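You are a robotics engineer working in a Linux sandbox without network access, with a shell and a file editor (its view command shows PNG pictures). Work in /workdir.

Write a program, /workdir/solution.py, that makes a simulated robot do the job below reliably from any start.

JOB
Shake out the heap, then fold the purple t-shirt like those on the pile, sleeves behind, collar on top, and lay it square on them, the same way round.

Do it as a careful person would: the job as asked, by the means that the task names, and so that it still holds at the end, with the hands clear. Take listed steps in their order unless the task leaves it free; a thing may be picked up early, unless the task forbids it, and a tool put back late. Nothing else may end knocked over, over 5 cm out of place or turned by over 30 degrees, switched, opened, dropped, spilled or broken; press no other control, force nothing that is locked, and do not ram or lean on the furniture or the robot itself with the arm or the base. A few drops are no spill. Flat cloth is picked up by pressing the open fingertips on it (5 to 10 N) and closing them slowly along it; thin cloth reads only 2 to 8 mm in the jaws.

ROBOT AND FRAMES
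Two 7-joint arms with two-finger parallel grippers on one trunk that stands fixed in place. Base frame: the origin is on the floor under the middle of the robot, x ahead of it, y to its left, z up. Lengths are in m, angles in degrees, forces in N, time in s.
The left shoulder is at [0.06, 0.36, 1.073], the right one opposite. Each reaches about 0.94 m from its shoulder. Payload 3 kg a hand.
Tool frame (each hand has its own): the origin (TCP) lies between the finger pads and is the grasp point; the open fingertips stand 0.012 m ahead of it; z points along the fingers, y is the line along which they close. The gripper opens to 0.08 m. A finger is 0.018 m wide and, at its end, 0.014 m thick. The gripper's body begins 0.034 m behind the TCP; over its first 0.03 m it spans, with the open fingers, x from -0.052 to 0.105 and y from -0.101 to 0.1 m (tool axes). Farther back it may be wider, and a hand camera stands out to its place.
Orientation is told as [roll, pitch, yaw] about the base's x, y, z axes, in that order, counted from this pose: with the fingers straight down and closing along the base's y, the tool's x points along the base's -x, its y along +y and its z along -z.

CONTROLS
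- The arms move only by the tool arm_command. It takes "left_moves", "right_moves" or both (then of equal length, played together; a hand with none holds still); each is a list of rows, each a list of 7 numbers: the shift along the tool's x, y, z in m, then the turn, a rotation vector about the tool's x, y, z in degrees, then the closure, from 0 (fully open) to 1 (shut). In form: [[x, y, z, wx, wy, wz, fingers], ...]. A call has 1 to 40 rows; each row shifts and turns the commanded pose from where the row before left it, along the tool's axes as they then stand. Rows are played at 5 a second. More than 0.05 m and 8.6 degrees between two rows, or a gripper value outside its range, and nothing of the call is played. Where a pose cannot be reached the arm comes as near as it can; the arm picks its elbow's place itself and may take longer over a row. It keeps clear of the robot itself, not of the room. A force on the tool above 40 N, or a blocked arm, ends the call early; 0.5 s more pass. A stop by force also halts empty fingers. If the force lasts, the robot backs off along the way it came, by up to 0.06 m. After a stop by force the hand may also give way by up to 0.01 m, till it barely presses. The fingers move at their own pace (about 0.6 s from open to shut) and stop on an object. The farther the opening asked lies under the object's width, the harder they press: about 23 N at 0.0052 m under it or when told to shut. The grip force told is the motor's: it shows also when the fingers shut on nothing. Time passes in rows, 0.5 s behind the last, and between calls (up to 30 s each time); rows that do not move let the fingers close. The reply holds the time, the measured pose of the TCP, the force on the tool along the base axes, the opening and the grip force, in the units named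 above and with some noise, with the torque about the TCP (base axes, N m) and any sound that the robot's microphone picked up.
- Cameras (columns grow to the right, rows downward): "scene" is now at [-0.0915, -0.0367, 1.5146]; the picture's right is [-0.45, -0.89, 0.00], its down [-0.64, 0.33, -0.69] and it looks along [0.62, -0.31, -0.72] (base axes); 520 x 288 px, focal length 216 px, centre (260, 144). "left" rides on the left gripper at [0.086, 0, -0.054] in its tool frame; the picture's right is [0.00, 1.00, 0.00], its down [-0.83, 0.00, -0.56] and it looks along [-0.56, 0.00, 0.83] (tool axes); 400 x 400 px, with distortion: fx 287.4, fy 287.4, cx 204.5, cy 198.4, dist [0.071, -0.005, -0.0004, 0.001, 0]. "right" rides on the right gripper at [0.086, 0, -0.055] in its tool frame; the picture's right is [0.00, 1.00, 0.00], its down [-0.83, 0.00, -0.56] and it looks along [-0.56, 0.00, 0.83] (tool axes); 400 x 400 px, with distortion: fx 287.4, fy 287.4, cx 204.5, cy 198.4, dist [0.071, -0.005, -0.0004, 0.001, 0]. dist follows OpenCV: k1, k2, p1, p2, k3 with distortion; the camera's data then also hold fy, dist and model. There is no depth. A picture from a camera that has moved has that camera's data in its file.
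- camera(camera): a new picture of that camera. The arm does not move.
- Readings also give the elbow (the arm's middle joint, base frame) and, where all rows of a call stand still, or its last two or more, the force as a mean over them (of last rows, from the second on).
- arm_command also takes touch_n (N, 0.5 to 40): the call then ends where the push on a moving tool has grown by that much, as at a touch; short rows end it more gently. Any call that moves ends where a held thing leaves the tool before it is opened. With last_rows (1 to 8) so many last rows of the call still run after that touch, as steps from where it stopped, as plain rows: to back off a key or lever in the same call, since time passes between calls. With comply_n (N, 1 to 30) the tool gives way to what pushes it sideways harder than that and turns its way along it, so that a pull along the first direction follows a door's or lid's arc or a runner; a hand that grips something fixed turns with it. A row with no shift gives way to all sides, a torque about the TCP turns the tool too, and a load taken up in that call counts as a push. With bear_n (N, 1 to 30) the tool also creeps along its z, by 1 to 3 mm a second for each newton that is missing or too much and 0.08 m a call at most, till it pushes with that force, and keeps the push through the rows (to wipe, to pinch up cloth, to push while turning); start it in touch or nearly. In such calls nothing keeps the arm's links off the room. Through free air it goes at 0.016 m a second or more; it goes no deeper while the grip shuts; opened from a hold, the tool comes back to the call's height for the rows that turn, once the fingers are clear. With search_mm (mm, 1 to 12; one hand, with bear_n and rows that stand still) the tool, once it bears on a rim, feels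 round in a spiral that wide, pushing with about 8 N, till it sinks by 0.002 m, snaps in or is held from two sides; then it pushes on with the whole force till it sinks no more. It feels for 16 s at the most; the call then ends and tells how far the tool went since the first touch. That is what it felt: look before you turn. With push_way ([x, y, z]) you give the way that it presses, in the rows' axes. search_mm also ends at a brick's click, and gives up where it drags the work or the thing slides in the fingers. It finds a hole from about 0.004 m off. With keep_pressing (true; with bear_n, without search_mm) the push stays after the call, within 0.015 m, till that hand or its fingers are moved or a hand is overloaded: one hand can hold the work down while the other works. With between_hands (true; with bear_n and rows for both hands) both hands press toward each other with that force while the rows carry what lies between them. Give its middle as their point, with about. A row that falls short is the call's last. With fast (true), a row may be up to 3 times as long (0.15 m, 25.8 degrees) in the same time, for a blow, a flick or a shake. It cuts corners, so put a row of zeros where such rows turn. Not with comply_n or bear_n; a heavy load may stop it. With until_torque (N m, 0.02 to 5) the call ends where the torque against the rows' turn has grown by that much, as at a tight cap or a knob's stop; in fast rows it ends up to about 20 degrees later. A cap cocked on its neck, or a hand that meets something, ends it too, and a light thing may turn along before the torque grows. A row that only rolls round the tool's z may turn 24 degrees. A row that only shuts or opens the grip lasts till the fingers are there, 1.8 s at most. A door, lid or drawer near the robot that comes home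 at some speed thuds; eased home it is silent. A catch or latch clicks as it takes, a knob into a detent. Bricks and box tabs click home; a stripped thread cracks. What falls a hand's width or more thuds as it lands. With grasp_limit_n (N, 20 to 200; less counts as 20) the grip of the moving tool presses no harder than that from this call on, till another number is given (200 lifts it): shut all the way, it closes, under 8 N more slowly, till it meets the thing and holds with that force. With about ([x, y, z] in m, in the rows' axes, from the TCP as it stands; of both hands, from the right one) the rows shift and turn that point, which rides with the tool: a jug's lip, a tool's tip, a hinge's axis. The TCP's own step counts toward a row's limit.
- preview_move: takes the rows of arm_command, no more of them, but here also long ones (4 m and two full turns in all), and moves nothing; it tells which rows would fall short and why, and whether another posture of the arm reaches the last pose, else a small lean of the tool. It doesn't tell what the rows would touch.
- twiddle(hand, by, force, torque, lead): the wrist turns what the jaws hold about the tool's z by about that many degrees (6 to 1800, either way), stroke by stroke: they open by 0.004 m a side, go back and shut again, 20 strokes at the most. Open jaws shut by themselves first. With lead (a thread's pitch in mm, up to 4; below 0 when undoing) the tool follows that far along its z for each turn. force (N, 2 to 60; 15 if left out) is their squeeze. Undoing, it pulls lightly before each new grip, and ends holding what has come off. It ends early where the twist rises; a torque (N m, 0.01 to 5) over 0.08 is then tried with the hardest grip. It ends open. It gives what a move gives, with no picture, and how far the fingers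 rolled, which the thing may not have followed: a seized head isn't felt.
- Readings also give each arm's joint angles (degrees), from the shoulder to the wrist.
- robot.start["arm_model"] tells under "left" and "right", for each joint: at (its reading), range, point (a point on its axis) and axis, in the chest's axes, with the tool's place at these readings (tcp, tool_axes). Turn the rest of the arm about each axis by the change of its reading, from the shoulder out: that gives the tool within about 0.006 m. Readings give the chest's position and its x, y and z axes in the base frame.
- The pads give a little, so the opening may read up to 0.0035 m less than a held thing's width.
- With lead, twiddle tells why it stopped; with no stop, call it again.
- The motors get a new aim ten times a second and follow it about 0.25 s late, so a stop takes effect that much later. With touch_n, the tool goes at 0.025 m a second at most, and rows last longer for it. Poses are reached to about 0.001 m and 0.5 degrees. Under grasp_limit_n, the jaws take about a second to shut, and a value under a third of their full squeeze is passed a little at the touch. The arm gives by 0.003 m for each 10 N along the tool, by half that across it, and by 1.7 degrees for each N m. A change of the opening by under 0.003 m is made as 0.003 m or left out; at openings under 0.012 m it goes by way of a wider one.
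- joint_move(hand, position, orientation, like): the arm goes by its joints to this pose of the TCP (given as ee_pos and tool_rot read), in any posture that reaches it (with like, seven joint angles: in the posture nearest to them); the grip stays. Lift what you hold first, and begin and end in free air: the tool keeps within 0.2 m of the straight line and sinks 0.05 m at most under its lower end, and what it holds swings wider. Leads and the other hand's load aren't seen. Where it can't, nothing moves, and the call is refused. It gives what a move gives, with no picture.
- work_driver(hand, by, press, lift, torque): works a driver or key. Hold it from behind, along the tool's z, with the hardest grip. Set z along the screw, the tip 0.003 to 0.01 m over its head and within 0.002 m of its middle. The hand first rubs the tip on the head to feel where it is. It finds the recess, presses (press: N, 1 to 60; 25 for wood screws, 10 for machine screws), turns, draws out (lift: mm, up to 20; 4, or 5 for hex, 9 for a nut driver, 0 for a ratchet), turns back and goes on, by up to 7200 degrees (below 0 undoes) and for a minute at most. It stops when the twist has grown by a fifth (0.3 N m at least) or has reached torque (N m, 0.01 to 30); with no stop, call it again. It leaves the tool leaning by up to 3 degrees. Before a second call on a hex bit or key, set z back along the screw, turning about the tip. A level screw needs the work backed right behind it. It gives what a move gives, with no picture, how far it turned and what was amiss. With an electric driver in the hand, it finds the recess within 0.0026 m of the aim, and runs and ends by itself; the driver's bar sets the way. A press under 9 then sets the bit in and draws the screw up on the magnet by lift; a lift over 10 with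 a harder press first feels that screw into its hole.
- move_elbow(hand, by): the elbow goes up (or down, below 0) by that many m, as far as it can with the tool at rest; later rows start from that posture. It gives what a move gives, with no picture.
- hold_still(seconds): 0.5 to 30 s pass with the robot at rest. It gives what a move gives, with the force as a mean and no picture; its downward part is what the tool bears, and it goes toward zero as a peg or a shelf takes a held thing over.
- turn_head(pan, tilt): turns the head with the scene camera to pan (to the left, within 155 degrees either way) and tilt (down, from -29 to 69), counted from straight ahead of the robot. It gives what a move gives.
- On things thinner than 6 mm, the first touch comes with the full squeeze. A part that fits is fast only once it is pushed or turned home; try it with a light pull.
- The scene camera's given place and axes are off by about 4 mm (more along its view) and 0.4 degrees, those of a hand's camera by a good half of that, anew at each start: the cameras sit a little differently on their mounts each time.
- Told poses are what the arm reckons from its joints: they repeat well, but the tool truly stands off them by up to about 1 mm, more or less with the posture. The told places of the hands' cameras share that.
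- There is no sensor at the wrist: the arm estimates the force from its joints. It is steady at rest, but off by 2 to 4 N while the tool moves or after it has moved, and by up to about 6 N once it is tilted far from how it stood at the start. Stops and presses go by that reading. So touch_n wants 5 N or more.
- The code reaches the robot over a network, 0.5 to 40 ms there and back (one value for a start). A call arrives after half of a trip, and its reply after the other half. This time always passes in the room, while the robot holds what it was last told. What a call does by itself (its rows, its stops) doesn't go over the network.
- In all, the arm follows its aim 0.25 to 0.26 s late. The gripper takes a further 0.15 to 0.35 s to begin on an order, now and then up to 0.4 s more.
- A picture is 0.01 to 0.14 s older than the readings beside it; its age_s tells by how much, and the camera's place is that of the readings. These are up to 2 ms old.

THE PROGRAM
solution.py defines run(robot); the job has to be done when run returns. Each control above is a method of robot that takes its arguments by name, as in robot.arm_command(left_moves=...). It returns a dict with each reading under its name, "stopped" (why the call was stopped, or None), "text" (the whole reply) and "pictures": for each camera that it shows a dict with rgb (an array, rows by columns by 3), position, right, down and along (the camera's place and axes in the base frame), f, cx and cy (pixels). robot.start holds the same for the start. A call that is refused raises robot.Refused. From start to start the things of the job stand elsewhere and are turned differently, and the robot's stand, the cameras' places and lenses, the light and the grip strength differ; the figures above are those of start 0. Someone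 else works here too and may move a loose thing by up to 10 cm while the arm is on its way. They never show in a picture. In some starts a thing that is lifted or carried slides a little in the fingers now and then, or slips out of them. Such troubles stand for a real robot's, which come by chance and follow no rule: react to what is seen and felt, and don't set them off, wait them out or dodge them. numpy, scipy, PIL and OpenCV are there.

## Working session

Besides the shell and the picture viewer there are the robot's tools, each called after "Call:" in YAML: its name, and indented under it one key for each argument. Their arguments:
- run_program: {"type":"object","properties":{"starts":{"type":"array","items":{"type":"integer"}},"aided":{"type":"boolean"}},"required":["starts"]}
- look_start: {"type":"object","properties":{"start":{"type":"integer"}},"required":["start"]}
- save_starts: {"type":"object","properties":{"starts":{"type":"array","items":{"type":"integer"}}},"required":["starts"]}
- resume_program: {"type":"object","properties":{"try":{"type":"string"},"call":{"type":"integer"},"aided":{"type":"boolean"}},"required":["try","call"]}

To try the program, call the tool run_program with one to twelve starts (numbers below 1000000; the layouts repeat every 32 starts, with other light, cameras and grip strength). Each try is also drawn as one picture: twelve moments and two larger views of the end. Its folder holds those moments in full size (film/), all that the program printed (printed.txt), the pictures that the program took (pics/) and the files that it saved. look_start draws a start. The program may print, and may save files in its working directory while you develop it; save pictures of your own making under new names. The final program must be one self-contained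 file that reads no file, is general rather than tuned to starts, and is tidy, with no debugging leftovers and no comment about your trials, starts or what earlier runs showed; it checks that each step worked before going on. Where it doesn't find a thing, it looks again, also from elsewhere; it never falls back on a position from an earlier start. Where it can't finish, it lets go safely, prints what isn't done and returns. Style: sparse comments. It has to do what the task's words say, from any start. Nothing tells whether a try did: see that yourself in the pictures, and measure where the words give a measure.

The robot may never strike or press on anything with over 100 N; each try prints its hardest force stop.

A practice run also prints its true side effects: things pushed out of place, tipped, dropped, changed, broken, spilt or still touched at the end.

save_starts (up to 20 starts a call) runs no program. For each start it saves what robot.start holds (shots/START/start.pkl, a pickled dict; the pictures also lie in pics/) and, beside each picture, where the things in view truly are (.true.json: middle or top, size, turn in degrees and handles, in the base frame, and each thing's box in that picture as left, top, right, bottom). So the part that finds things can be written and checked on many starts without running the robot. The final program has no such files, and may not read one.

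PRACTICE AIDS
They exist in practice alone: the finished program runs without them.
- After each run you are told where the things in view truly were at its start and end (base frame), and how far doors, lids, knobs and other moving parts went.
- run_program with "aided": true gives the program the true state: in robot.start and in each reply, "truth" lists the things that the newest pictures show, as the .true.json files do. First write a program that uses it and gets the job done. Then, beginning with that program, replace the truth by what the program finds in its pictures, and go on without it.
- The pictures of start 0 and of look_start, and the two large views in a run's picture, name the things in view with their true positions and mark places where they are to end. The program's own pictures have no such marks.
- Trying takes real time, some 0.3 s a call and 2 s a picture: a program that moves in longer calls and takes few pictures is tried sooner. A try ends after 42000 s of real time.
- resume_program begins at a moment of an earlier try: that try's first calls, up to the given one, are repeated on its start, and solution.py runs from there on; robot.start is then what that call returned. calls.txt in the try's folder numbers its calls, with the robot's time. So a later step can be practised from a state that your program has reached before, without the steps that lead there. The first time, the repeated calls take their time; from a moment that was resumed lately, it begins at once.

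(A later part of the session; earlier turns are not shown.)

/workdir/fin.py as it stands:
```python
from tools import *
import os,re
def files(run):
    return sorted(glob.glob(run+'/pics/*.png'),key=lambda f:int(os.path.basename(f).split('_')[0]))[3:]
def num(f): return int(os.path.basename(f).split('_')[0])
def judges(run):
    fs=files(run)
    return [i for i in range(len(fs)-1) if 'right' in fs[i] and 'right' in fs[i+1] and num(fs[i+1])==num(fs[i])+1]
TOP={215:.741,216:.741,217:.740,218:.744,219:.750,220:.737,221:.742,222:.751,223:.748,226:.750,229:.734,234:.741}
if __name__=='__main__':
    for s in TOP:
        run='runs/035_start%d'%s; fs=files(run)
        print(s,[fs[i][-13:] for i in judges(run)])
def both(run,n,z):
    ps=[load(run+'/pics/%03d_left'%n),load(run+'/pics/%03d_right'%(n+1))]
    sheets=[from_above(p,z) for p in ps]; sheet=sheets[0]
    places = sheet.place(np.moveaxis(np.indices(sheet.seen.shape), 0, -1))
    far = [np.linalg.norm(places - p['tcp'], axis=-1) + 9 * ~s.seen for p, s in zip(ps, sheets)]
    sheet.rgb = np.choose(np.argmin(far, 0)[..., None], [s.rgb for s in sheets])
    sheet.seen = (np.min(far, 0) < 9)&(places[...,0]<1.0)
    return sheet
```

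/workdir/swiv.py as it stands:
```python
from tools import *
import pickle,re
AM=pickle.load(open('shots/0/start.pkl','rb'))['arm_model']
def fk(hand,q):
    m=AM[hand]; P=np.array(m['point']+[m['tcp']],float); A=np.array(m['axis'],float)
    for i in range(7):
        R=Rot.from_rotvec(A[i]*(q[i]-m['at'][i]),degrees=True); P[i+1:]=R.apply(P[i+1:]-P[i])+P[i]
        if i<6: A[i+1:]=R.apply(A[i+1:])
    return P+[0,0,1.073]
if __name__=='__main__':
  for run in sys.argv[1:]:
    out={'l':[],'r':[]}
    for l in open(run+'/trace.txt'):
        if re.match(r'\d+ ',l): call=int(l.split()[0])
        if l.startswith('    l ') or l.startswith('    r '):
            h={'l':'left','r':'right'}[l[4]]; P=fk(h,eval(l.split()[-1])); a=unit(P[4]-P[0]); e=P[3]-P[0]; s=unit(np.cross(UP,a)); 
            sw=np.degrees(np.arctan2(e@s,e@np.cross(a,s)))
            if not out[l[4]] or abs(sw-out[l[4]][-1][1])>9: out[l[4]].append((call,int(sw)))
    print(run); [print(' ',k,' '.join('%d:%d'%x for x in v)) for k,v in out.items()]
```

```bash
cd /workdir && cat dev/vis.py dev/shirt.py dev/pile.py dev/dbg.py; cat ed.py sm.sh
```

```text
class Sheet:
    """A picture redrawn on a plane: cell (row, column) lies at origin + (row * rows + column * columns) * CELL."""

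    def __init__(self, pic, origin, rows, columns, size):
        self.origin, self.axes = np.asarray(origin, float), np.array([rows, columns], float)
        cells = np.moveaxis(np.indices([int(s / CELL) for s in size]), 0, -1)
        self.uv = project(pic, self.place(cells)).astype(np.float32)
        self.rgb = self.draw(pic["rgb"])
        self.seen = self.draw(clear_view(pic).astype(np.uint8) * 255) > 250

    def draw(self, image):
        return cv2.remap(image, self.uv[..., 0], self.uv[..., 1], cv2.INTER_LINEAR)

    def place(self, cells):
        return self.origin + np.asarray(cells) * CELL @ self.axes

    def cell(self, points):
        points = np.asarray(points, float)
        n = points.shape[-1]
        return (points - self.origin[:n]) @ self.axes[:, :n].T / CELL

    def points(self, mask):
        return self.place(np.argwhere(mask))

    def outline(self, mask):
        contours = cv2.findContours(mask.astype(np.uint8), cv2.RETR_EXTERNAL, cv2.CHAIN_APPROX_NONE)[0]
        return self.place(max(contours, key=len)[:, 0, ::-1])

    def sample(self, image, points):
        return ndimage.map_coordinates(image.astype(np.float32), np.moveaxis(self.cell(points), -1, 0), order=1, mode="nearest")


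def clear_view(pic):
    seen = np.ones(pic["rgb"].shape[:2], np.uint8)
    seen[:3], seen[-3:], seen[:, :3], seen[:, -3:] = 0, 0, 0, 0
    for corners in pic.get("fingers", ()):
        cv2.fillConvexPoly(seen, cv2.convexHull(project(pic, corners).astype(np.int32)), 0)
    return seen > 0


def finger_corners(p, R, width):
    shape = np.array([(x, y, z) for x in (-0.012, 0.012) for z, ys in ((0.015, (-0.003, 0.017)), (-0.036, (0.003, 0.04)))
                      for y in ys]) + [0, width / 2, 0]
    return [p + (shape * [1, s, 1]) @ R.T for s in (1, -1)]


def from_above(pic, z):
    return Sheet(pic, [1.15, 0.45, z], [-1, 0, 0], [0, -1, 0], (0.9, 1.6))


def fit_box(points, heading):
    """The tightest rectangle: a frame in its middle, turned as nearly to heading as it goes, and its size in that."""
    middle, _, angle = cv2.minAreaRect((points[:, :2] * 1000).astype(np.float32))
    box = Frame(np.array(middle) / 1000, heading + wrap(4 * (angle - heading)) / 4)
    return box, np.ptp(box.local(points), axis=0)


def overhang(points, size):
    """How far each point lies beyond the four edges of a rectangle around the origin, the lower edges first."""
    return np.c_[-points, points] - np.tile(size / 2, 2)


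def find_table(pic, z):
    """The frame at the table's front left corner."""
    sheet = from_above(pic, z)
    tone = cv2.GaussianBlur(np.log(sheet.rgb.astype(np.float32) + 20), (0, 0), 1.5)
    step = np.hypot(*np.gradient(tone, axis=(0, 1))).max(-1)
    plain = ndimage.binary_erosion(sheet.seen & (step < 0.036), iterations=8)
    labels = ndimage.label(plain)[0]
    ahead = sheet.place(np.moveaxis(np.indices(plain.shape), 0, -1))
    inner = labels[plain & (ahead[..., 0] > 0.52) & (ahead[..., 1] < 0.1) & ~purple(sheet.rgb)]
    if len(inner) < 1000:
        return None
    top = labels == np.argmax(np.bincount(inner))
    border = top & ~ndimage.binary_erosion(top) & ndimage.binary_erosion(sheet.seen, iterations=14)
    normals = np.stack(np.gradient(ndimage.gaussian_filter(top.astype(np.float32), 3)), -1)[border]
    rim = sheet.points(border)[:, :2]
    best = None
    for heading in np.arange(-15, 15.1, 0.25):
        votes, corner = [], np.zeros(2)
        for outward in (way(heading + 180), way(heading + 90)):
            facing = normals @ outward > 0.9 * np.linalg.norm(normals, axis=1)
            counts, edges = np.histogram(rim[facing] @ outward, np.arange(-1, 1, CELL))
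            counts = ndimage.gaussian_filter1d(counts.astype(float), 1.0)
            votes.append(counts.max())
            corner += outward * (edges[np.argmax(counts)] + 11 * CELL)
        if best is None or sum(votes) > sum(best[0]):
            best = votes, corner, heading
    return Frame(*best[1:]) if min(best[0]) > 10 else None


def pile_mask(sheet, topped):
    """The yellow shirt on the pile, and the purple one once the pile is topped with it."""
    r, g, b = np.moveaxis(np.log(cv2.GaussianBlur(sheet.rgb, (0, 0), 1.0).astype(np.float32) + 8), -1, 0)
    light = sheet.seen & (r > g - 0.25) & (g > b) & (g > np.median(g[sheet.seen]) - 0.4)
    if not light.any():
        return light
    yellow = 2 * g - r - b
    yellow = (yellow - np.percentile(yellow[light], 35)) * light
    mask = yellow > np.clip(0.5 * cv2.blur(yellow, (31, 31)).max(), 0.25 if topped else 0.08, 0.4)
    if topped:
        mask = ndimage.binary_closing(mask | sheet.seen & purple(sheet.rgb), iterations=3)
    return largest(ndimage.binary_opening(ndimage.binary_fill_holes(mask), iterations=3))


def find_pile(pic, z, heading, topped=False):
    sheet = from_above(pic, z)
    mask = pile_mask(sheet, topped)
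    if mask.sum() * CELL ** 2 < 0.065:
        return None
    pile, size = fit_box(sheet.outline(mask), heading)
    if size[0] < PILE.mean() < size[1]:
        pile, size = Frame(pile.origin, pile.heading + (90 if pile.heading < 45 else -90)), size[::-1]
    dbg("pile", pile, size)  #D
    return pile if abs(size - PILE).max() < (0.08 if topped else 0.03) else None


# The flat shirt, as (across from its middle line, up from its hem).
HEM, CUFF, NECK = np.array([0.233, 0.0]), np.array([0.345, 0.522]), np.array([0.074, 0.672])
HALF = np.array([HEM, (0.233, 0.395), (0.275, 0.378), CUFF, (0.088, 0.654), NECK, (0.04, 0.652)])
PATTERN = np.vstack([HALF, HALF[::-1] * [-1, 1]])
RIM = np.vstack([np.linspace(p, q, int(np.linalg.norm(q - p) / 0.02), endpoint=False)
                 for p, q in zip(PATTERN, np.roll(PATTERN, -1, 0))])
FOLD = 0.13
STRIP, PACKET = np.array([0.278, 0.67]), np.array([0.28, 0.358])
COLLAR, COLLAR_TIPS = 0.193, 0.013
INSET = 0.016
STATIONS = np.arange(0.1, 0.61, 0.05)
READY, DIAGONAL, CUFFS = ("hem", "shoulder"), ("hem", "far cuff"), ("cuff", "cuff")
# The hanging shirt by what the left and the right hand hold: their span, then its depth every 5 cm across, in cm.
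OUTLINES = [
    (READY, 61, 16, 43, 43, 43, 43, 43, 42, 42, 44, 50, 53, 53, 44),
    (DIAGONAL, 79, 10, 16, 21, 42, 42, 41, 40, 38, 35, 32, 24, 17, 7),
    (DIAGONAL, 75, 10, 16, 22, 43, 43, 43, 42, 41, 39, 38, 33, 29, 20),
    (DIAGONAL, 72, 12, 38, 38, 37, 37, 37, 36, 35, 33, 29, 26, 19, 11),
    (CUFFS, 68, 7, 17, 50, 51, 51, 51, 51, 51, 51, 51, 50, 17, 7),
    (("side", "far cuff"), 68, 16, 23, 28, 48, 49, 48, 47, 45, 43, 40, 33, 27, 13),
    (("hem", "cuff"), 56, 43, 44, 45, 46, 47, 50, 51, 59, 60, 58, 42, 4, 0),
    (("hem", "neck"), 69, 16, 32, 36, 39, 38, 35, 33, 31, 29, 26, 27, 28, 27),
    (("hem", "far shoulder"), 74, 10, 18, 24, 31, 33, 34, 35, 34, 32, 29, 27, 24, 19),
    (("hem", "hem"), 42, 0, 0, 53, 55, 61, 61, 60, 61, 61, 55, 53, 0, 0),
    (("twist", "twist"), 74, 12, 18, 23, 27, 30, 30, 29, 24, 19, 15, 11, 9, 6),
]
# For a hold: the hand that moves on to a hanging corner, how far to the right that is sought, and the hold this gives.
NEXT_CORNER = {
    CUFFS: ("left", -0.8, DIAGONAL),
    ("hem", "cuff"): ("right", 0.0, DIAGONAL),
    ("far cuff", "hem"): ("right", 0.2, CUFFS),
    ("far cuff", "side"): ("right", 0.2, CUFFS),
    ("side", "far cuff"): ("left", -0.2, CUFFS),
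}
# From other holds the right hand begins anew, best at a cuff, which is sought so far to the right.
FREE_CUFF = {("hem", "neck"): 0.6, ("hem", "far shoulder"): 0.4, ("hem", "hem"): 1.0,
             ("far shoulder", "hem"): -0.4, ("shoulder", "hem"): -0.3}


def upright(pic, a, b):
    """The picture on the upright plane through a and b; columns run from a toward b."""
    along = unit(at(b - a, 0))
    return Sheet(pic, (a + b) / 2 - 0.55 * along, -UP, along, (0.9, 1.1))


def cloth(sheet):
    mask = largest(ndimage.binary_opening(purple(sheet.rgb) & sheet.seen, iterations=2))
    if mask.sum() * CELL ** 2 < 0.003:
        raise Trouble("the shirt is not in view")
    return mask


def inside(sheet, inset):
    """The shirt's points that lie at least inset within its outline."""
    points = sheet.points(ndimage.distance_transform_edt(ndimage.binary_fill_holes(cloth(sheet))) * CELL > inset)
    if len(points) * CELL ** 2 < 0.01:
        raise Trouble("the shirt lies crumpled")
    return points


def far_edge(inner):
    return np.array([inner[abs(inner[:, 1] - v) < 0.02, 0].max(initial=0) + INSET for v in STATIONS])


def find_print(sheet, heading):
    """The frame at the foot of the print, whose second axis runs toward the hem, and whether a pleat hides part of it."""
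    mask, (_, green, blue) = cloth(sheet), channels(sheet.rgb)
    enclosed = ndimage.binary_fill_holes(ndimage.binary_closing(largest(purple(sheet.rgb) & sheet.seen), iterations=3))
    points = sheet.points(enclosed & ~mask & (green > 1.3 * np.median(green[mask])) & (blue > 0.72 * green))
    if len(points) * CELL ** 2 < 0.001:
        raise Trouble("the shirt's front does not show")
    points = points[np.linalg.norm(points - np.median(points, 0), axis=1) < 0.115]
    box, size = fit_box(points, heading)
    foot = Frame(box.place([0, size[1] / 2]), box.heading)
    across, along = foot.local(points).T
    return foot, max(along[abs(across - u) < 0.008].min(initial=0) for u in (-0.06, 0.06)) > -0.085


def neat(outline):
    """Whether this outline, in axes across and along the pile, has the pile's edges and a straight collar in its middle."""
    beyond = overhang(outline, PACKET)
    edges = np.array([np.percentile([-1, *beyond[beyond.argmax(1) == side, side]], 70) for side in range(4)])
    jut = (beyond.max(0) - np.maximum(edges, 0)).max()
    edges[1] += COLLAR_TIPS
    across = outline[:, 0] - (edges[2] - edges[0]) / 2
    tips = [np.argmin(outline[:, 1] + (abs(across - u) > 0.05)) for u in (-NECK[0], NECK[0])]
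    slant = bearing(outline[tips[1]] - outline[tips[0]])
    dbg("judge", edges, jut, slant, across[tips].mean())  #D
    return max(*abs(edges), *abs(edges[:2] + edges[2:]), abs(across[tips].mean())) < 0.022 and jut < 0.015 and abs(slant) < 7.5


def best_corner(sheet, merit):
    """The point of the shirt's outline, and the way inward there, that merit(points, inward, sharpness) likes best."""
    mask = ndimage.binary_fill_holes(cloth(sheet))
    points = sheet.outline(mask)[:, :2]
    points = points[sheet.sample(ndimage.binary_erosion(sheet.seen, iterations=6), points) > 0.5]
    if not len(points):
        raise Trouble("no edge of the shirt is in view")
    soft = cv2.GaussianBlur(mask.astype(np.float32), (0, 0), 0.016 / CELL)
    inward = np.stack([sheet.sample(g, points) for g in np.gradient(soft)], -1) @ sheet.axes[:, :2]
    inward /= np.linalg.norm(inward, axis=1, keepdims=True) + 1e-9
    best = np.argmax(merit(points, inward, 2 - 4 * sheet.sample(soft, points)))
    return points[best], inward[best]


class Hang:
    """The outline of a shirt that hangs taut between the hands, as (right of their middle, below them)."""

    def __init__(self, mask, span):
        self.points, self.span = np.argwhere(ndimage.binary_fill_holes(mask))[:, ::-1] * CELL - [0.55, 0], span

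    def corner(self, sideways=0.0):
        low = self.points[self.points[:, 1] > 0.45 * self.points[:, 1].max()]
        return low[np.argmax(low @ [sideways, 1])]

    def hold(self, expected=None):
        """What the left and the right hand have hold of, if the outline tells."""
        outline = [self.span, *(self.points[abs(self.points[:, 0] - x) < 0.012, 1].max(initial=0) for x in np.linspace(-0.3, 0.3, 13))]
        misfit, hold = min((np.minimum(abs(np.r_[span, depths[::turn]] / 100 - outline), 0.12).mean() - 0.008 * (hold[::turn] == expected),
                            hold[::turn]) for hold, span, *depths in OUTLINES for turn in (1, -1))
        dbg("hang", self.span, misfit, hold)  #D
        return hold if misfit < 0.064 else None


def fit_pattern(sheet, mask, guess, rim):
    """The frame near guess that puts these pattern points on the outline, and each one's distance outside it."""
    outside = (ndimage.distance_transform_edt(~mask) - ndimage.distance_transform_edt(mask)) * CELL

    def frame(v):
        return Frame(guess.origin + v[:2], guess.heading + 100 * v[2])

    def misses(v):
        return sheet.sample(outside, frame(v).place(rim))

    fits = [optimize.least_squares(misses, [x, y, 0], bounds=(-0.14, 0.14), loss="cauchy", f_scale=0.005, max_nfev=30)
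            for x in (-0.02, 0.02) for y in (-0.03, 0.02, 0.07)]
    best = min(fits, key=lambda fit: fit.cost)
    return frame(best.x), best.fun


def pushed(middle, heading, side, length, bend):
    """The pile after a push toward side (counted from its heading) along an arc of bend degrees a metre."""
    turn = length * bend
    return middle + length * np.sinc(turn / 360) * way(heading + side + turn / 2), heading + turn


def push_point(middle, heading, side, bend, gap):
    """Where the fingers stand for that push: the tighter the arc, the farther from the middle of the edge."""
    depth, width = (np.where(side % 180 == turn, *PILE) for turn in (0, 90))
    aside = np.clip(bend / 2500, 0.065 - width / 2, width / 2 - 0.065)
    return middle - (depth / 2 + 0.016 + gap) * way(heading + side) + aside * way(heading + side - 90)


def pile_miss(middle, heading, goal):
    """How far the pile's ends are from goal's; the collar's end counts most."""
    collar, fold = (np.linalg.norm((middle + u * way(heading)).T - goal.place([u, 0]), axis=-1) for u in (0.19, -0.19))
    return 0.75 * collar + 0.25 * fold


def plan_pushes(pile, goal, table, fence):
    """Up to three pushes (side, length, bend) toward goal that stay in reach, on the table and right of fence."""
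    def pushes(plans):
        return [(90 * np.round(side) % 360, length * (length > 0.006), bend * np.where(np.round(side) % 2, *BEND))
                for side, length, bend in plans]

    def cost(plans):
        middle, heading, total = pile.origin[:, None], pile.heading, 0
        for side, length, bend in pushes(plans):
            for share in (0, 0.5, 1):
                pose = pushed(middle, heading, side, share * length, bend)
                fingers = push_point(*pose, side, bend, 0.035 * (share == 0)).T
                depth, across = table.local(pose[0].T).T
                left = across - [0.14, 0.18] @ abs(way(pose[1] - table.heading))
                reach = np.linalg.norm(fingers - SHOULDER["right"][:2], axis=1)
                beyond = [reach - 0.8, 0.335 - reach, fence + 0.06 - table.local(fingers)[:, 1]]
                beyond += [0.085 - depth, depth - 0.37, fence - left] if share else []
                total += (length > 0) * (0.0007 + 3 * np.maximum(beyond, 0).sum(0))
            middle, heading = pose
            total += length * (0.01 + (bend / 2500) ** 2)
        return total + pile_miss(middle, heading, goal)

    random = np.random.default_rng(0)
    plans = random.uniform([[0], [0], [-1]], [[4], [0.6], [1]], (3, 3, 6000)) ** [[1], [2], [1]]
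    for scatter in np.geomspace(0.3, 0.01, 40):
        best = plans[..., np.argsort(cost(plans))[:200]]
        change = random.normal(0, [[0.25], [0.2 * scatter], [2 * scatter]], (3, 3, 3000))
        plans = np.dstack([best, np.clip(best.repeat(15, -1) + change, [[-9], [0], [-1]], [[9], [0.4], [1]])])
    return [tuple(map(float, push)) for push in pushes(best[..., 0]) if push[1]]


import sys, time
LOG = open("trace.txt", "w")
def _f(x):
    if isinstance(x, Frame): return "Frame(%s,%.1f)" % (_f(x.origin), x.heading)
    if isinstance(x, dict): return "{" + ",".join("%s:%s" % (k, _f(v)) for k, v in x.items()) + "}"
    if isinstance(x, (list, tuple, np.ndarray)): return "[" + ",".join(map(_f, x)) + "]"
    return "%.4g" % round(x, 4) if isinstance(x, (float, np.floating)) else str(x)
def dbg(*a):
    print("#", *map(_f, a), file=LOG, flush=True)
LAST = []
def snap(sheet):
    im = sheet.rgb[..., ::-1].copy(); im[~sheet.seen] //= 3
    LAST[:] = [sheet, im, "v%03d.jpg" % CALLS[0]]
    cv2.imwrite(LAST[2], im, [cv2.IMWRITE_JPEG_QUALITY, 95])
def mark(points, r=4):
    if not LAST: return
    for c in LAST[0].cell(np.array(points)[:, :2]): cv2.circle(LAST[1], (int(c[1]), int(c[0])), r, (0, 255, 0) if r > 1 else (0, 0, 255), 1)
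    cv2.imwrite(LAST[2], LAST[1], [cv2.IMWRITE_JPEG_QUALITY, 95])
_note = Arms.note
CALLS = [0]
def _noted(self, reply):
    _note(self, reply); CALLS[0] += 1
    f, names = sys._getframe(1), []
    while f and f.f_code.co_name != "run":
        if f.f_code.co_name not in ("play", "path", "move", "<listcomp>"): names.append(f.f_code.co_name)
        f = f.f_back
    s = self.state
    if reply.get("pictures") and names[0] == "look":
        print("%d %.1f %s %s" % (CALLS[0], s["time"], "<".join(names[:3]), list(reply["pictures"])), file=LOG)
        for x in reply.get("truth", []):
            if "purple" in x["name"]: print("    T", _f(x.get("own_corners")), _f(x.get("neck")), x.get("lies_open"), file=LOG)
            if "folded" in x["name"] and set(names) & {"see_pile"}: print("    P", x["name"][7], x["centre"], x["yaw"] + 90, file=LOG)
    else:
        print("%d %.1f %s" % (CALLS[0], s["time"], "<".join(names[:3])), time.strftime("%H:%M:%S"), reply.get("stopped") or "", file=LOG)
        for h in HANDS:
            print("    " + h[0], _f(s[h + "_ee_pos"]), _f(np.round(s[h + "_tool_rot"])), "F", _f(s[h + "_contact_force"]), "w", s[h + "_width"], s[h + "_grip_force"], "e", _f(np.round(s[h + "_elbow"], 2)), "q", _f(np.round(s[h + "_joint angles"])), file=LOG)
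        for l in s["text"].split("\n"):
            if l and not l.startswith(("left_", "right_", "chest", "head", "time", "taken", "left joints allow", "right joints allow", "stopped")): print("    !", l, file=LOG)
    LOG.flush()
    return reply
Arms.note = _noted
def swap(file, start, end, text):
    s=open(file).read(); a=s.index(start); b=s.index(end,a+1) if end else len(s)
    open(file,'w').write(s[:a]+text+s[b:])
def sub(file, old, new):
    s=open(file).read(); assert s.count(old)>=1,(old,s.count(old)); open(file,'w').write(s.replace(old,new))
J,B,V,S='dev/job.py','dev/base.py','dev/vis.py','dev/shirt.py'
for r in runs/$1_start*; do echo "== $r"; awk '/^[0-9]/{c=$1;t=int($2)} /^# hang/{h=$3" "$4} /^# length/{printf "L%s(%s) ", $3, c} /^# hold/{$1="";$2="";print c,t,$0,h} /^# flat/{print c,t,"flat",$5,$7; next} /^# (TROUBLE|box|berth|judge|unwind)/{print c,t,$0}' $r/trace.txt | sed 's/Frame//g' | cut -c1-120; done
```

```bash
cd /workdir && ls runs | tail -30; d=$(ls -d runs/036_start218*); awk '/^(21[5-9]|22[0-9]) /,/^230 /' $d/trace.txt | cut -c1-260 | head -70; grep -n -i -E "force|stop" $d/printed.txt | head
```

```text
034_start200
034_start205
034_start208
034_start209
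034_start213
034_start214
035_start215
035_start216
035_start217
035_start218
035_start219
035_start220
035_start221
035_start222
035_start223
035_start226
035_start229
035_start234
036_start10
036_start146
036_start215
036_start218
036_start220
036_start226
036_start229
036_start235
036_start236
036_start237
036_start238
036_start41
215 422.1 look<spread<hang_by_tails ['scene']
# spread 0.6547 0.056 2.797
216 423.2 spread<hang_by_tails<open_out 12:27:17 
    l [0.5358,0.1961,1.486] [0,-25,-57] F [-2.4,-5.4,-1.4] w 0.0057 20.9 e [0.11,0.35,1.4] q [8,-6,4,68,18,99,-41]
    r [0.5667,-0.4961,1.485] [-11,-27,67] F [-0.9,3.9,0.8] w 0.0038 22.3 e [0.16,-0.4,1.38] q [4,5,-35,55,33,109,-81]
217 423.2 look<spread<hang_by_tails ['scene']
# spread 0.6939 0.012 4.613
# hang 0.6939 0.02 [twist,twist]
# hold [twist,twist]
218 427.1 take_corner<open_out<make_strip 12:28:14 
    l [0.7717,0.0765,0.8968] [-0,-10,-58] F [-2.5,-2.6,-0.1] w 0.0057 21.3 e [0.33,0.28,1.23] q [14,46,9,78,0,48,-38]
    r [0.8037,-0.6154,0.8964] [-0,-10,63] F [-1.6,1.3,0.2] w 0.0038 21.8 e [0.37,-0.43,1.17] q [-4,61,-31,56,39,71,-98]
219 428.7 release<watch<take_corner 12:28:40 
    l [0.7718,0.0766,0.9367] [0,-11,-58] F [-0.9,-2,-0.4] w 0.0397 0.0 e [0.32,0.28,1.25] q [14,43,9,77,0,52,-38]
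    r [0.8038,-0.6167,0.9373] [-0,-10,63] F [-0.8,0.5,0.1] w 0.0397 0.0 e [0.36,-0.43,1.18] q [-5,58,-31,54,38,74,-97]
220 430.9 watch<take_corner<open_out 12:28:44 
    l [0.454,0.2443,1.048] [0,0,-50] F [-0.1,-0.1,1.5] w 0.0775 0.1 e [0.01,0.36,1.4] q [9,-22,7,146,3,57,-36]
    r [0.5019,-0.1904,1.046] [0,12,21] F [-1.8,-0.2,0.2] w 0.0799 0.0 e [0.12,-0.36,1.39] q [64,-6,-42,125,-4,71,3]
221 430.9 look<view<watch ['right']
222 433.1 pinch<take_corner<open_out 12:28:54 
    l [0.4541,0.2443,1.048] [0,0,-50] F [-1,-1.1,0.5] w 0.0775 0.0 e [0.01,0.36,1.4] q [9,-22,7,146,3,57,-36]
    r [0.566,-0.193,0.7642] [0,0,0] F [-1.4,0.1,0.8] w 0.0548 0.1 e [0.25,-0.2,1.29] q [49,36,-27,126,37,26,-8]
223 436.4 grip<gather<pinch 12:29:30 
    l [0.454,0.2443,1.048] [0,0,-50] F [-0.9,-1.4,0.3] w 0.0775 0.0 e [0.01,0.36,1.4] q [9,-22,7,146,3,57,-36]
    r [0.5666,-0.1933,0.7599] [0,-0,0] F [0.1,1.6,6.1] w 0.003 30.9 e [0.25,-0.2,1.28] q [49,36,-26,126,38,25,-9]
224 438.5 shake<hang_by_tails<take_corner 12:29:52 stopped in row 9 (right hand): the force on the tool passed its limit at 356 N (the readings are from after the stop); the commanded pose is now the measured one
    l [0.4538,0.2453,1.046] [0,0,-50] F [-1.6,-1,1] w 0.0775 0.1 e [0.01,0.36,1.4] q [9,-22,7,146,3,57,-36]
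    r [0.5809,-0.1481,1.218] [6,-25,11] F [-0.1,0.5,-1.1] w 0.0032 30.6 e [0.09,-0.42,1.39] q [66,-19,-39,121,-16,49,20]
    ! stops so far: 1, the hardest at 356 N
# TROUBLE stopped in row 9 (right hand): the force on the tool passed its limit at 356 N (the readings are from after the stop); the commanded pose is now the measured one
225 442.7 shake<hang_by_tails<open_out 12:30:22 
    l [0.4539,0.246,1.046] [0,0,-50] F [-0.9,-0.5,0.2] w 0.0775 0.0 e [0.01,0.36,1.4] q [9,-22,7,146,3,57,-36]
    r [0.6016,-0.0985,1.594] [1,-53,26] F [1.6,1,-1.1] w 0.003 31.8 e [0.14,-0.31,1.39] q [71,2,-48,58,4,67,-2]
    ! stops so far: 1, the hardest at 356 N
226 442.7 look<shake<hang_by_tails ['scene']
# length 0.78
227 445.9 take_tail<hang_by_tails<open_out 12:30:50 
    l [0.5934,0.0107,1.016] [-0,8,-88] F [-0.3,0.6,2.7] w 0.0775 0.0 e [0.23,0.27,1.34] q [20,22,17,97,-13,68,-46]
    r [0.6097,-0.3383,1.337] [0,-20,2] F [-0.7,0.2,-0.9] w 0.003 30.9 e [0.09,-0.44,1.39] q [62,-20,-48,98,-19,75,12]
    ! stops so far: 1, the hardest at 356 N
228 445.9 look<view<take_tail ['left']
229 448.0 pinch<take_tail<hang_by_tails 12:31:08 
    l [0.6188,-0.0771,0.7649] [-0,0,-98] F [-0.7,-0.2,1.4] w 0.0551 0.0 e [0.33,0.21,1.19] q [25,54,16,84,-19,44,-50]
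    r [0.609,-0.3385,1.337] [0,-20,2] F [-0.3,1.1,-0.5] w 0.003 31.2 e [0.09,-0.44,1.39] q [62,-20,-48,98,-19,75,12]
    ! stops so far: 1, the hardest at 356 N
230 450.7 grip<gather<pinch 12:31:38 
3:fold: stopped in row 9 (right hand): the force on the tool passed its limit at 356 N (the readings are from after the stop); the commanded pose is now the measured one
```

```bash
cd /workdir && grep -H "passed its limit" runs/*/trace.txt | grep -v TROUBLE | sed -E 's/\(the readings.*//; s/runs\///; s/trace.txt//' | cut -c1-190 | tail -50; ls runs/036_start218 | head -50 | tr '\n' ' '
```

```text
034_start192/:206 441.9 push<turn<persist 04:18:40 stopped in row 20 (right hand): the force on the tool passed its limit at 40 N 
034_start196/:104 233.6 push<turn<persist 04:13:54 stopped in row 22 (right hand): the force on the tool passed its limit at 40 N 
034_start196/:116 253.5 push<turn<persist 04:14:18 stopped in row 24 (right hand): the force on the tool passed its limit at 40 N 
034_start196/:174 380.7 push<turn<persist 04:17:16 stopped in row 23 (right hand): the force on the tool passed its limit at 40 N 
034_start196/:187 402.9 push<turn<persist 04:17:43 stopped in row 22 (right hand): the force on the tool passed its limit at 40 N 
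034_start196/:202 430.2 push<turn<persist 04:18:19 stopped in row 22 (right hand): the force on the tool passed its limit at 40 N 
034_start196/:215 450.9 push<turn<persist 04:18:48 stopped in row 24 (right hand): the force on the tool passed its limit at 40 N 
034_start198/:114 254.6 push<turn<persist 04:13:49 stopped in row 30 (right hand): the force on the tool passed its limit at 40 N 
034_start198/:170 379.9 push<turn<persist 04:16:37 stopped in row 31 (right hand): the force on the tool passed its limit at 40 N 
034_start198/:186 410.5 push<turn<persist 04:17:18 stopped in row 23 (right hand): the force on the tool passed its limit at 40 N 
034_start198/:195 424.4 drag<turn<persist 04:17:33 stopped in row 3 (right hand): the force on the tool passed its limit at 40 N 
034_start198/:199 431.4 push<turn<persist 04:17:41 stopped in row 20 (right hand): the force on the tool passed its limit at 40 N 
034_start200/:43 92.7 push<slide_pile<fetch_pile 04:12:46 stopped in row 22 (right hand): the force on the tool passed its limit at 40 N 
034_start200/:76 167.4 push<slide_pile<return_pile 04:13:56 stopped in row 15 (right hand): the force on the tool passed its limit at 40 N 
034_start200/:107 233.3 push<turn<persist 04:15:14 stopped in row 20 (right hand): the force on the tool passed its limit at 40 N 
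034_start200/:135 287.9 push<turn<persist 04:16:30 stopped in row 20 (right hand): the force on the tool passed its limit at 40 N 
034_start200/:144 300.4 drag<turn<persist 04:16:45 stopped in row 3 (right hand): the force on the tool passed its limit at 40 N 
034_start200/:152 320.4 push<turn<persist 04:17:14 stopped in row 40 (right hand): the force on the tool passed its limit at 40 N 
034_start200/:205 443.2 push<turn<persist 04:20:16 stopped in row 23 (right hand): the force on the tool passed its limit at 40 N 
034_start205/:29 56.8 push<fetch_pile<test 04:09:59 stopped in row 23 (right hand): the force on the tool passed its limit at 40 N 
034_start205/:86 174.9 push<slide_pile<return_pile 04:12:04 stopped in row 23 (right hand): the force on the tool passed its limit at 40 N 
034_start205/:106 219.1 push<turn<persist 04:12:53 stopped in row 21 (right hand): the force on the tool passed its limit at 40 N 
034_start205/:132 270.7 push<turn<persist 04:13:56 stopped in row 22 (right hand): the force on the tool passed its limit at 40 N 
034_start205/:145 290.8 push<turn<persist 04:14:18 stopped in row 21 (right hand): the force on the tool passed its limit at 40 N 
034_start205/:202 417.1 push<turn<persist 04:17:10 stopped in row 20 (right hand): the force on the tool passed its limit at 40 N 
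034_start205/:215 437.1 push<turn<persist 04:17:35 stopped in row 20 (right hand): the force on the tool passed its limit at 40 N 
034_start205/:227 454.0 push<turn<persist 04:17:56 stopped in row 20 (right hand): the force on the tool passed its limit at 40 N 
034_start205/:243 482.9 push<turn<persist 04:18:32 stopped in row 21 (right hand): the force on the tool passed its limit at 40 N 
034_start208/:80 176.0 push<turn<persist 04:11:53 stopped in row 32 (right hand): the force on the tool passed its limit at 40 N 
034_start208/:110 241.7 push<turn<persist 04:13:13 stopped in row 28 (right hand): the force on the tool passed its limit at 40 N 
034_start208/:180 402.6 push<turn<persist 04:16:46 stopped in row 23 (right hand): the force on the tool passed its limit at 40 N 
034_start208/:208 459.2 push<turn<persist 04:18:05 stopped in row 30 (right hand): the force on the tool passed its limit at 40 N 
034_start209/:74 152.5 push<turn<persist 04:12:13 stopped in row 20 (right hand): the force on the tool passed its limit at 40 N 
034_start209/:166 358.4 drag<turn<persist 04:16:32 stopped in row 3 (right hand): the force on the tool passed its limit at 40 N 
034_start209/:175 375.3 push<turn<persist 04:17:01 stopped in row 20 (right hand): the force on the tool passed its limit at 48 N 
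034_start209/:213 465.6 push<turn<persist 04:19:21 stopped in row 22 (right hand): the force on the tool passed its limit at 40 N 
034_start213/:99 218.7 push<turn<persist 04:12:56 stopped in row 21 (right hand): the force on the tool passed its limit at 40 N 
034_start213/:112 237.3 push<turn<persist 04:13:17 stopped in row 23 (right hand): the force on the tool passed its limit at 40 N 
034_start213/:127 266.0 push<turn<persist 04:13:50 stopped in row 20 (right hand): the force on the tool passed its limit at 40 N 
034_start213/:183 393.4 push<turn<persist 04:16:39 stopped in row 34 (right hand): the force on the tool passed its limit at 40 N 
034_start213/:199 427.6 push<turn<persist 04:17:26 stopped in row 21 (right hand): the force on the tool passed its limit at 40 N 
034_start213/:212 450.4 push<turn<persist 04:17:55 stopped in row 29 (right hand): the force on the tool passed its limit at 45 N 
034_start213/:227 480.3 push<turn<persist 04:18:36 stopped in row 24 (right hand): the force on the tool passed its limit at 40 N 
034_start214/:79 172.8 push<turn<persist 04:12:15 stopped in row 20 (right hand): the force on the tool passed its limit at 40 N 
034_start214/:87 183.1 drag<turn<persist 04:12:25 stopped in row 3 (right hand): the force on the tool passed its limit at 40 N 
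034_start214/:104 221.5 push<turn<persist 04:13:13 stopped in row 21 (right hand): the force on the tool passed its limit at 40 N 
034_start214/:176 385.9 push<turn<persist 04:16:42 stopped in row 21 (right hand): the force on the tool passed its limit at 40 N 
034_start214/:188 406.0 push<turn<persist 04:17:09 stopped in row 21 (right hand): the force on the tool passed its limit at 44 N 
036_start218/:224 438.5 shake<hang_by_tails<take_corner 12:29:52 stopped in row 9 (right hand): the force on the tool passed its limit at 356 N 
036_start218/:284 556.2 grip<gather<pinch 12:52:00 stopped in row 9 (right hand): the force on the tool passed its limit at 40 N 
calls.txt film film.png pics printed.txt solution.py trace.txt v013.jpg v020.jpg v026.jpg v036.jpg v042.jpg v054.jpg v064.jpg v074.jpg v085.jpg v096.jpg v108.jpg v116.jpg v117.jpg v122.jpg v128.jpg v132.jpg v138.jpg v142.jpg v149.jpg v155.jpg v170.jpg v180.jpg v190.jpg v196.jpg v203.jpg v209.jpg v221.jpg v228.jpg v239.jpg v251.jpg v263.jpg v269.jpg v274.jpg v282.jpg v289.jpg v301.jpg v313.jpg v323.jpg v335.jpg v347.jpg v362.jpg v370.jpg v371.jpg 
```

```bash
cd /workdir && grep -n "^224\|^ *224" -A3 runs/036_start218/calls.txt | cut -c1-3000 | head; cat dev/x9.py; cat ik.py | head -60
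```

```text
224:224 438.5 s arm_command
225-225 442.7 s arm_command
226-226 442.7 s camera
227-227 445.9 s arm_command


VAR = {}
def run(robot):
    job = Job(robot)
    job.survey()
    job.park_pile()
    job.pick_up("right")
    job.path(dict(right=(job.pos("right") + UP * 0.45,)), dict(right=job.pose("right", job.spot(0.42, 0.085 + job.hem_line, 0.45), 20)),
             dict(right=job.pose("right", job.spot(0.42, 0.085 + job.hem_line, 0.14), 20), speed=0.2))
    job.release("right")
    fence = 0.18 + job.hem_line - 0.035
    goal = Frame(job.table.place([0.14, fence + 0.2]), job.table.heading + 85)
    def test():
        job.fetch_pile(goal, fence - 0.01)
        P = job.pile
        R = aim(P.heading)
        a = P.place([0.23, 0.06])
        b = P.place([0.09, 0.06])
        job.path(dict(right=(at(a, job.top + 0.15), R, 1.0)), dict(right=(at(a, job.top + 0.038),), speed=0.1),
                 dict(right=(at(b, job.top + 0.042),), speed=0.1), dict(right=(at(b, job.top + 0.044) + at(0.02 * way(P.heading), 0),)),
                 dict(right=(at(b, job.top + 0.15),)))
        job.move(right=(None, None, 0.0))
        dbg("CASE shoved")
        job.see_pile(job.pile)
        job.square_pile()
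        dbg("CASE squared")
        VAR.update(tilt=15, all=True, rise=0.0016)
        job.return_pile()
        dbg("CASE home", job.home)
    job.persist(test, 1)
    def turn():
        job.see_pile(job.pile)
        staging = job.table.place([0.125, 0.68])
        if abs(job.pile.heading - job.table.heading) > 25:
            keep = dict(VAR); VAR.clear()
            job.push(270, abs(job.pile.heading - job.table.heading) / 300, -300 * np.sign(job.pile.heading - job.table.heading))
            VAR.update(keep)
        job.drag(staging)
        dbg("CASE turn", VAR)
        job.push(0, 45 / 260, 260)
    for k in range(2):
        for v in (dict(tilt=7, rise=0.0012), dict(tilt=7, rise=0.002), dict(tilt=15, rise=0.0012), dict(tilt=15, rise=0.002), dict(tilt=0, rise=0.002), dict(tilt=7, rise=0.0012, speed=0.07)):
            VAR.clear(); VAR.update(v)
            job.persist(turn, 1)
from swiv import *
def fkR(hand,q):
    m=AM[hand]; P=np.array(m['point']+[m['tcp']],float); A=np.array(m['axis'],float); T=np.array(m['tool_axes'],float)
    for i in range(7):
        R=cv2.Rodrigues(A[i]*np.radians(q[i]-m['at'][i]))[0]; P[i+1:]=(P[i+1:]-P[i])@R.T+P[i]; A[i+1:]=A[i+1:]@R.T; T=T@R.T
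    return P+[0,0,1.073],T.T
def ik(hand,p,R,q0=None,sw=0):
    q0=q0 if q0 is not None else np.array([-azimuth(hand,p)*SIDE[hand],40,0,100,0,40,0.])
    def f(q):
        P,T=fkR(hand,q); a=unit(P[4]-P[0]); e=P[3]-P[0]; s=unit(np.cross(UP,a))
        return np.r_[P[7]-p,0.2*(T-R).ravel(),0.03*(np.arctan2(e@s,e@np.cross(a,s))-np.radians(sw))]
    r=optimize.least_squares(f,q0,x_scale=50); return r.x,np.linalg.norm(r.fun)
def seg(a,b,c,d):
    s=np.linspace(0,1,30)[:,None];return np.linalg.norm((a+s*(b-a))[:,None]-(c+s*(d-c))[None],axis=-1).min()
def gap(l,r,sw=0):
    (ql,el),(qr,er)=ik('left',*l),ik('right',*r,sw=sw); L,R=fkR('left',ql)[0],fkR('right',qr)[0]
    L[7]=l[0]-0.07*l[1][:,2]; R[7]=r[0]-0.07*r[1][:,2]
    L=np.vstack([L,L[7]+0.08*l[1][:,0]]); R=np.vstack([R,R[7]+0.08*r[1][:,0]])
    g=min((round(float(seg(L[i],L[i+1],R[j],R[j+1])),3),i,j) for i in range(1,8) for j in range(1,8))
    return g,ql.round().astype(int).tolist(),qr.round().astype(int).tolist(),round(el+er,3)
if __name__=='__main__':
  HAND=np.array([(x,y,z) for z in (-0.034,-0.07) for x,side in ((-0.052,0.025),(-0.032,0.101),(0.032,0.101),(0.07,0.025),(0.105,0.025)) for y in np.linspace(-side,side,9)])
  def room(T,p,R,top=0.745):
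    pts=p+HAND@R.T; d,a=T.local(pts).T; h=pts[:,2]-top
    return np.max([h,-d,-a],0).min().round(3),(np.linalg.norm([d-0.047,a+0.06,np.maximum(h-0.046,0)],axis=0)-0.032).min().round(3)
  for T in (Frame([0.4486,0.1457],2.2),Frame([0.4698,0.0994],-4.8)):
    for across,height in ((0.055,0),(0.055,0.44),(0.2,0.25),(0.35,0.02)):
      for lh,lt,rh in ((-55,6,30),(3,36,3),(15,36,3),(15,45,20)):
        Rl=aim(T.heading+lh,lt); pl=at(T.place([0.03,across]),0.749+height)-TIP*Rl[:,2]
        pr=at(T.place([0.265,across]),0.757+height); Rr=lean('right',pr,aim(T.heading+rh,0))
        print(across,height,lh,lt,rh,room(T,pl,Rl),*gap((pl,Rl),(pr,Rr)))
```

```bash
cd /workdir && cat jaws.py; python3 jaws.py 2>&1 | tail -70; cat db.py
```

```text
import re,glob,sys
pat=sys.argv[1]
for run in sorted(sum((glob.glob('runs/%s*'%r) for r in sys.argv[2:]),[])):
    C=re.findall(r'\n(\d+) (\S+) (\S+)[^\n]*\n    l (\S+) \S+ F (\S+) w (\S+) (\S+)[^\n]*\n    r (\S+) \S+ F (\S+) w (\S+) (\S+)',open(run+'/trace.txt').read())
    m=re.search(r'# survey (\S+)',open(run+'/trace.txt').read()); top=float(m[1]) if m else 0.7487
    for i,c in enumerate(C):
        if c[2].startswith('grip<pinch') and re.search(pat,c[2]):
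            k=3 if 'squeeze' in C[i+1][2] else 2; out=''
            for o in (3,7):
                if float(C[i-1][o+2])>0.02: out+='  | z%2.0f '%(1000*(eval(c[o])[2]-top-0.012))+' '.join('%.1f/%-2.0f'%(1000*float(d[o+2]),float(d[o+3])) for d in C[i:i+k])
            print(run[5:].replace('_start','/'),c[0],c[2][11:],out)
Traceback (most recent call last):
  File "/workdir/jaws.py", line 2, in <module>
    pat=sys.argv[1]
        ~~~~~~~~^^^
IndexError: list index out of range
from hang import *
from fin import both,num
ims=[]
for R in sys.argv[1:]:
  for run in sorted(glob.glob('runs/%s_*'%R)):
    L=open(run+'/trace.txt').read().split('\n'); S=states(run)
    for i,l in enumerate(L):
        if re.match(r'\d+ \S+ double_back',l) and re.match(r'\d+ \S+ (release)',next(x for x in L[i+1:]+['0 0 x'] if re.match(r'\d+ \S+ (?!look)',x))):
            c=int(l.split()[0]); n=[s for s in S if s['call']>c and 'left' in s['file']]
            if not n: continue
            prev=[j for j in range(i) if re.match(r'\d+ \S+ (grip|gather|double_back)',L[j])][-2:]+[i]
            w=[[round(1000*float(L[j+k].split()[6]),1) for j in prev] for k in (1,2)]
            sh=both(run,num(n[0]['file']),n[0]['top']+.025); m=cloth(sh); rr,cc=np.argwhere(m).mean(0).astype(int)
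            im=sh.rgb[rr-95:rr+95,max(cc-75,0):cc+75,::-1].copy(); im=cv2.resize(im,None,fx=1.25,fy=1.25)
            cv2.putText(im,run[5:8]+'_'+run[14:],(3,12),0,0.45,(0,0,255),1); cv2.putText(im,'R%.1f'%w[1][1],(120,14),0,0.55,(255,0,0),2); cv2.putText(im,'L%.1f'%w[0][1],(120,232),0,0.55,(255,0,0),2)
            ims.append(im); print(run[5:],c,w,L[prev[1]+1].split()[2],L[prev[1]+2].split()[2],L[i+2].split()[2])
mont(ims,'pics/m.png',10,1)
```

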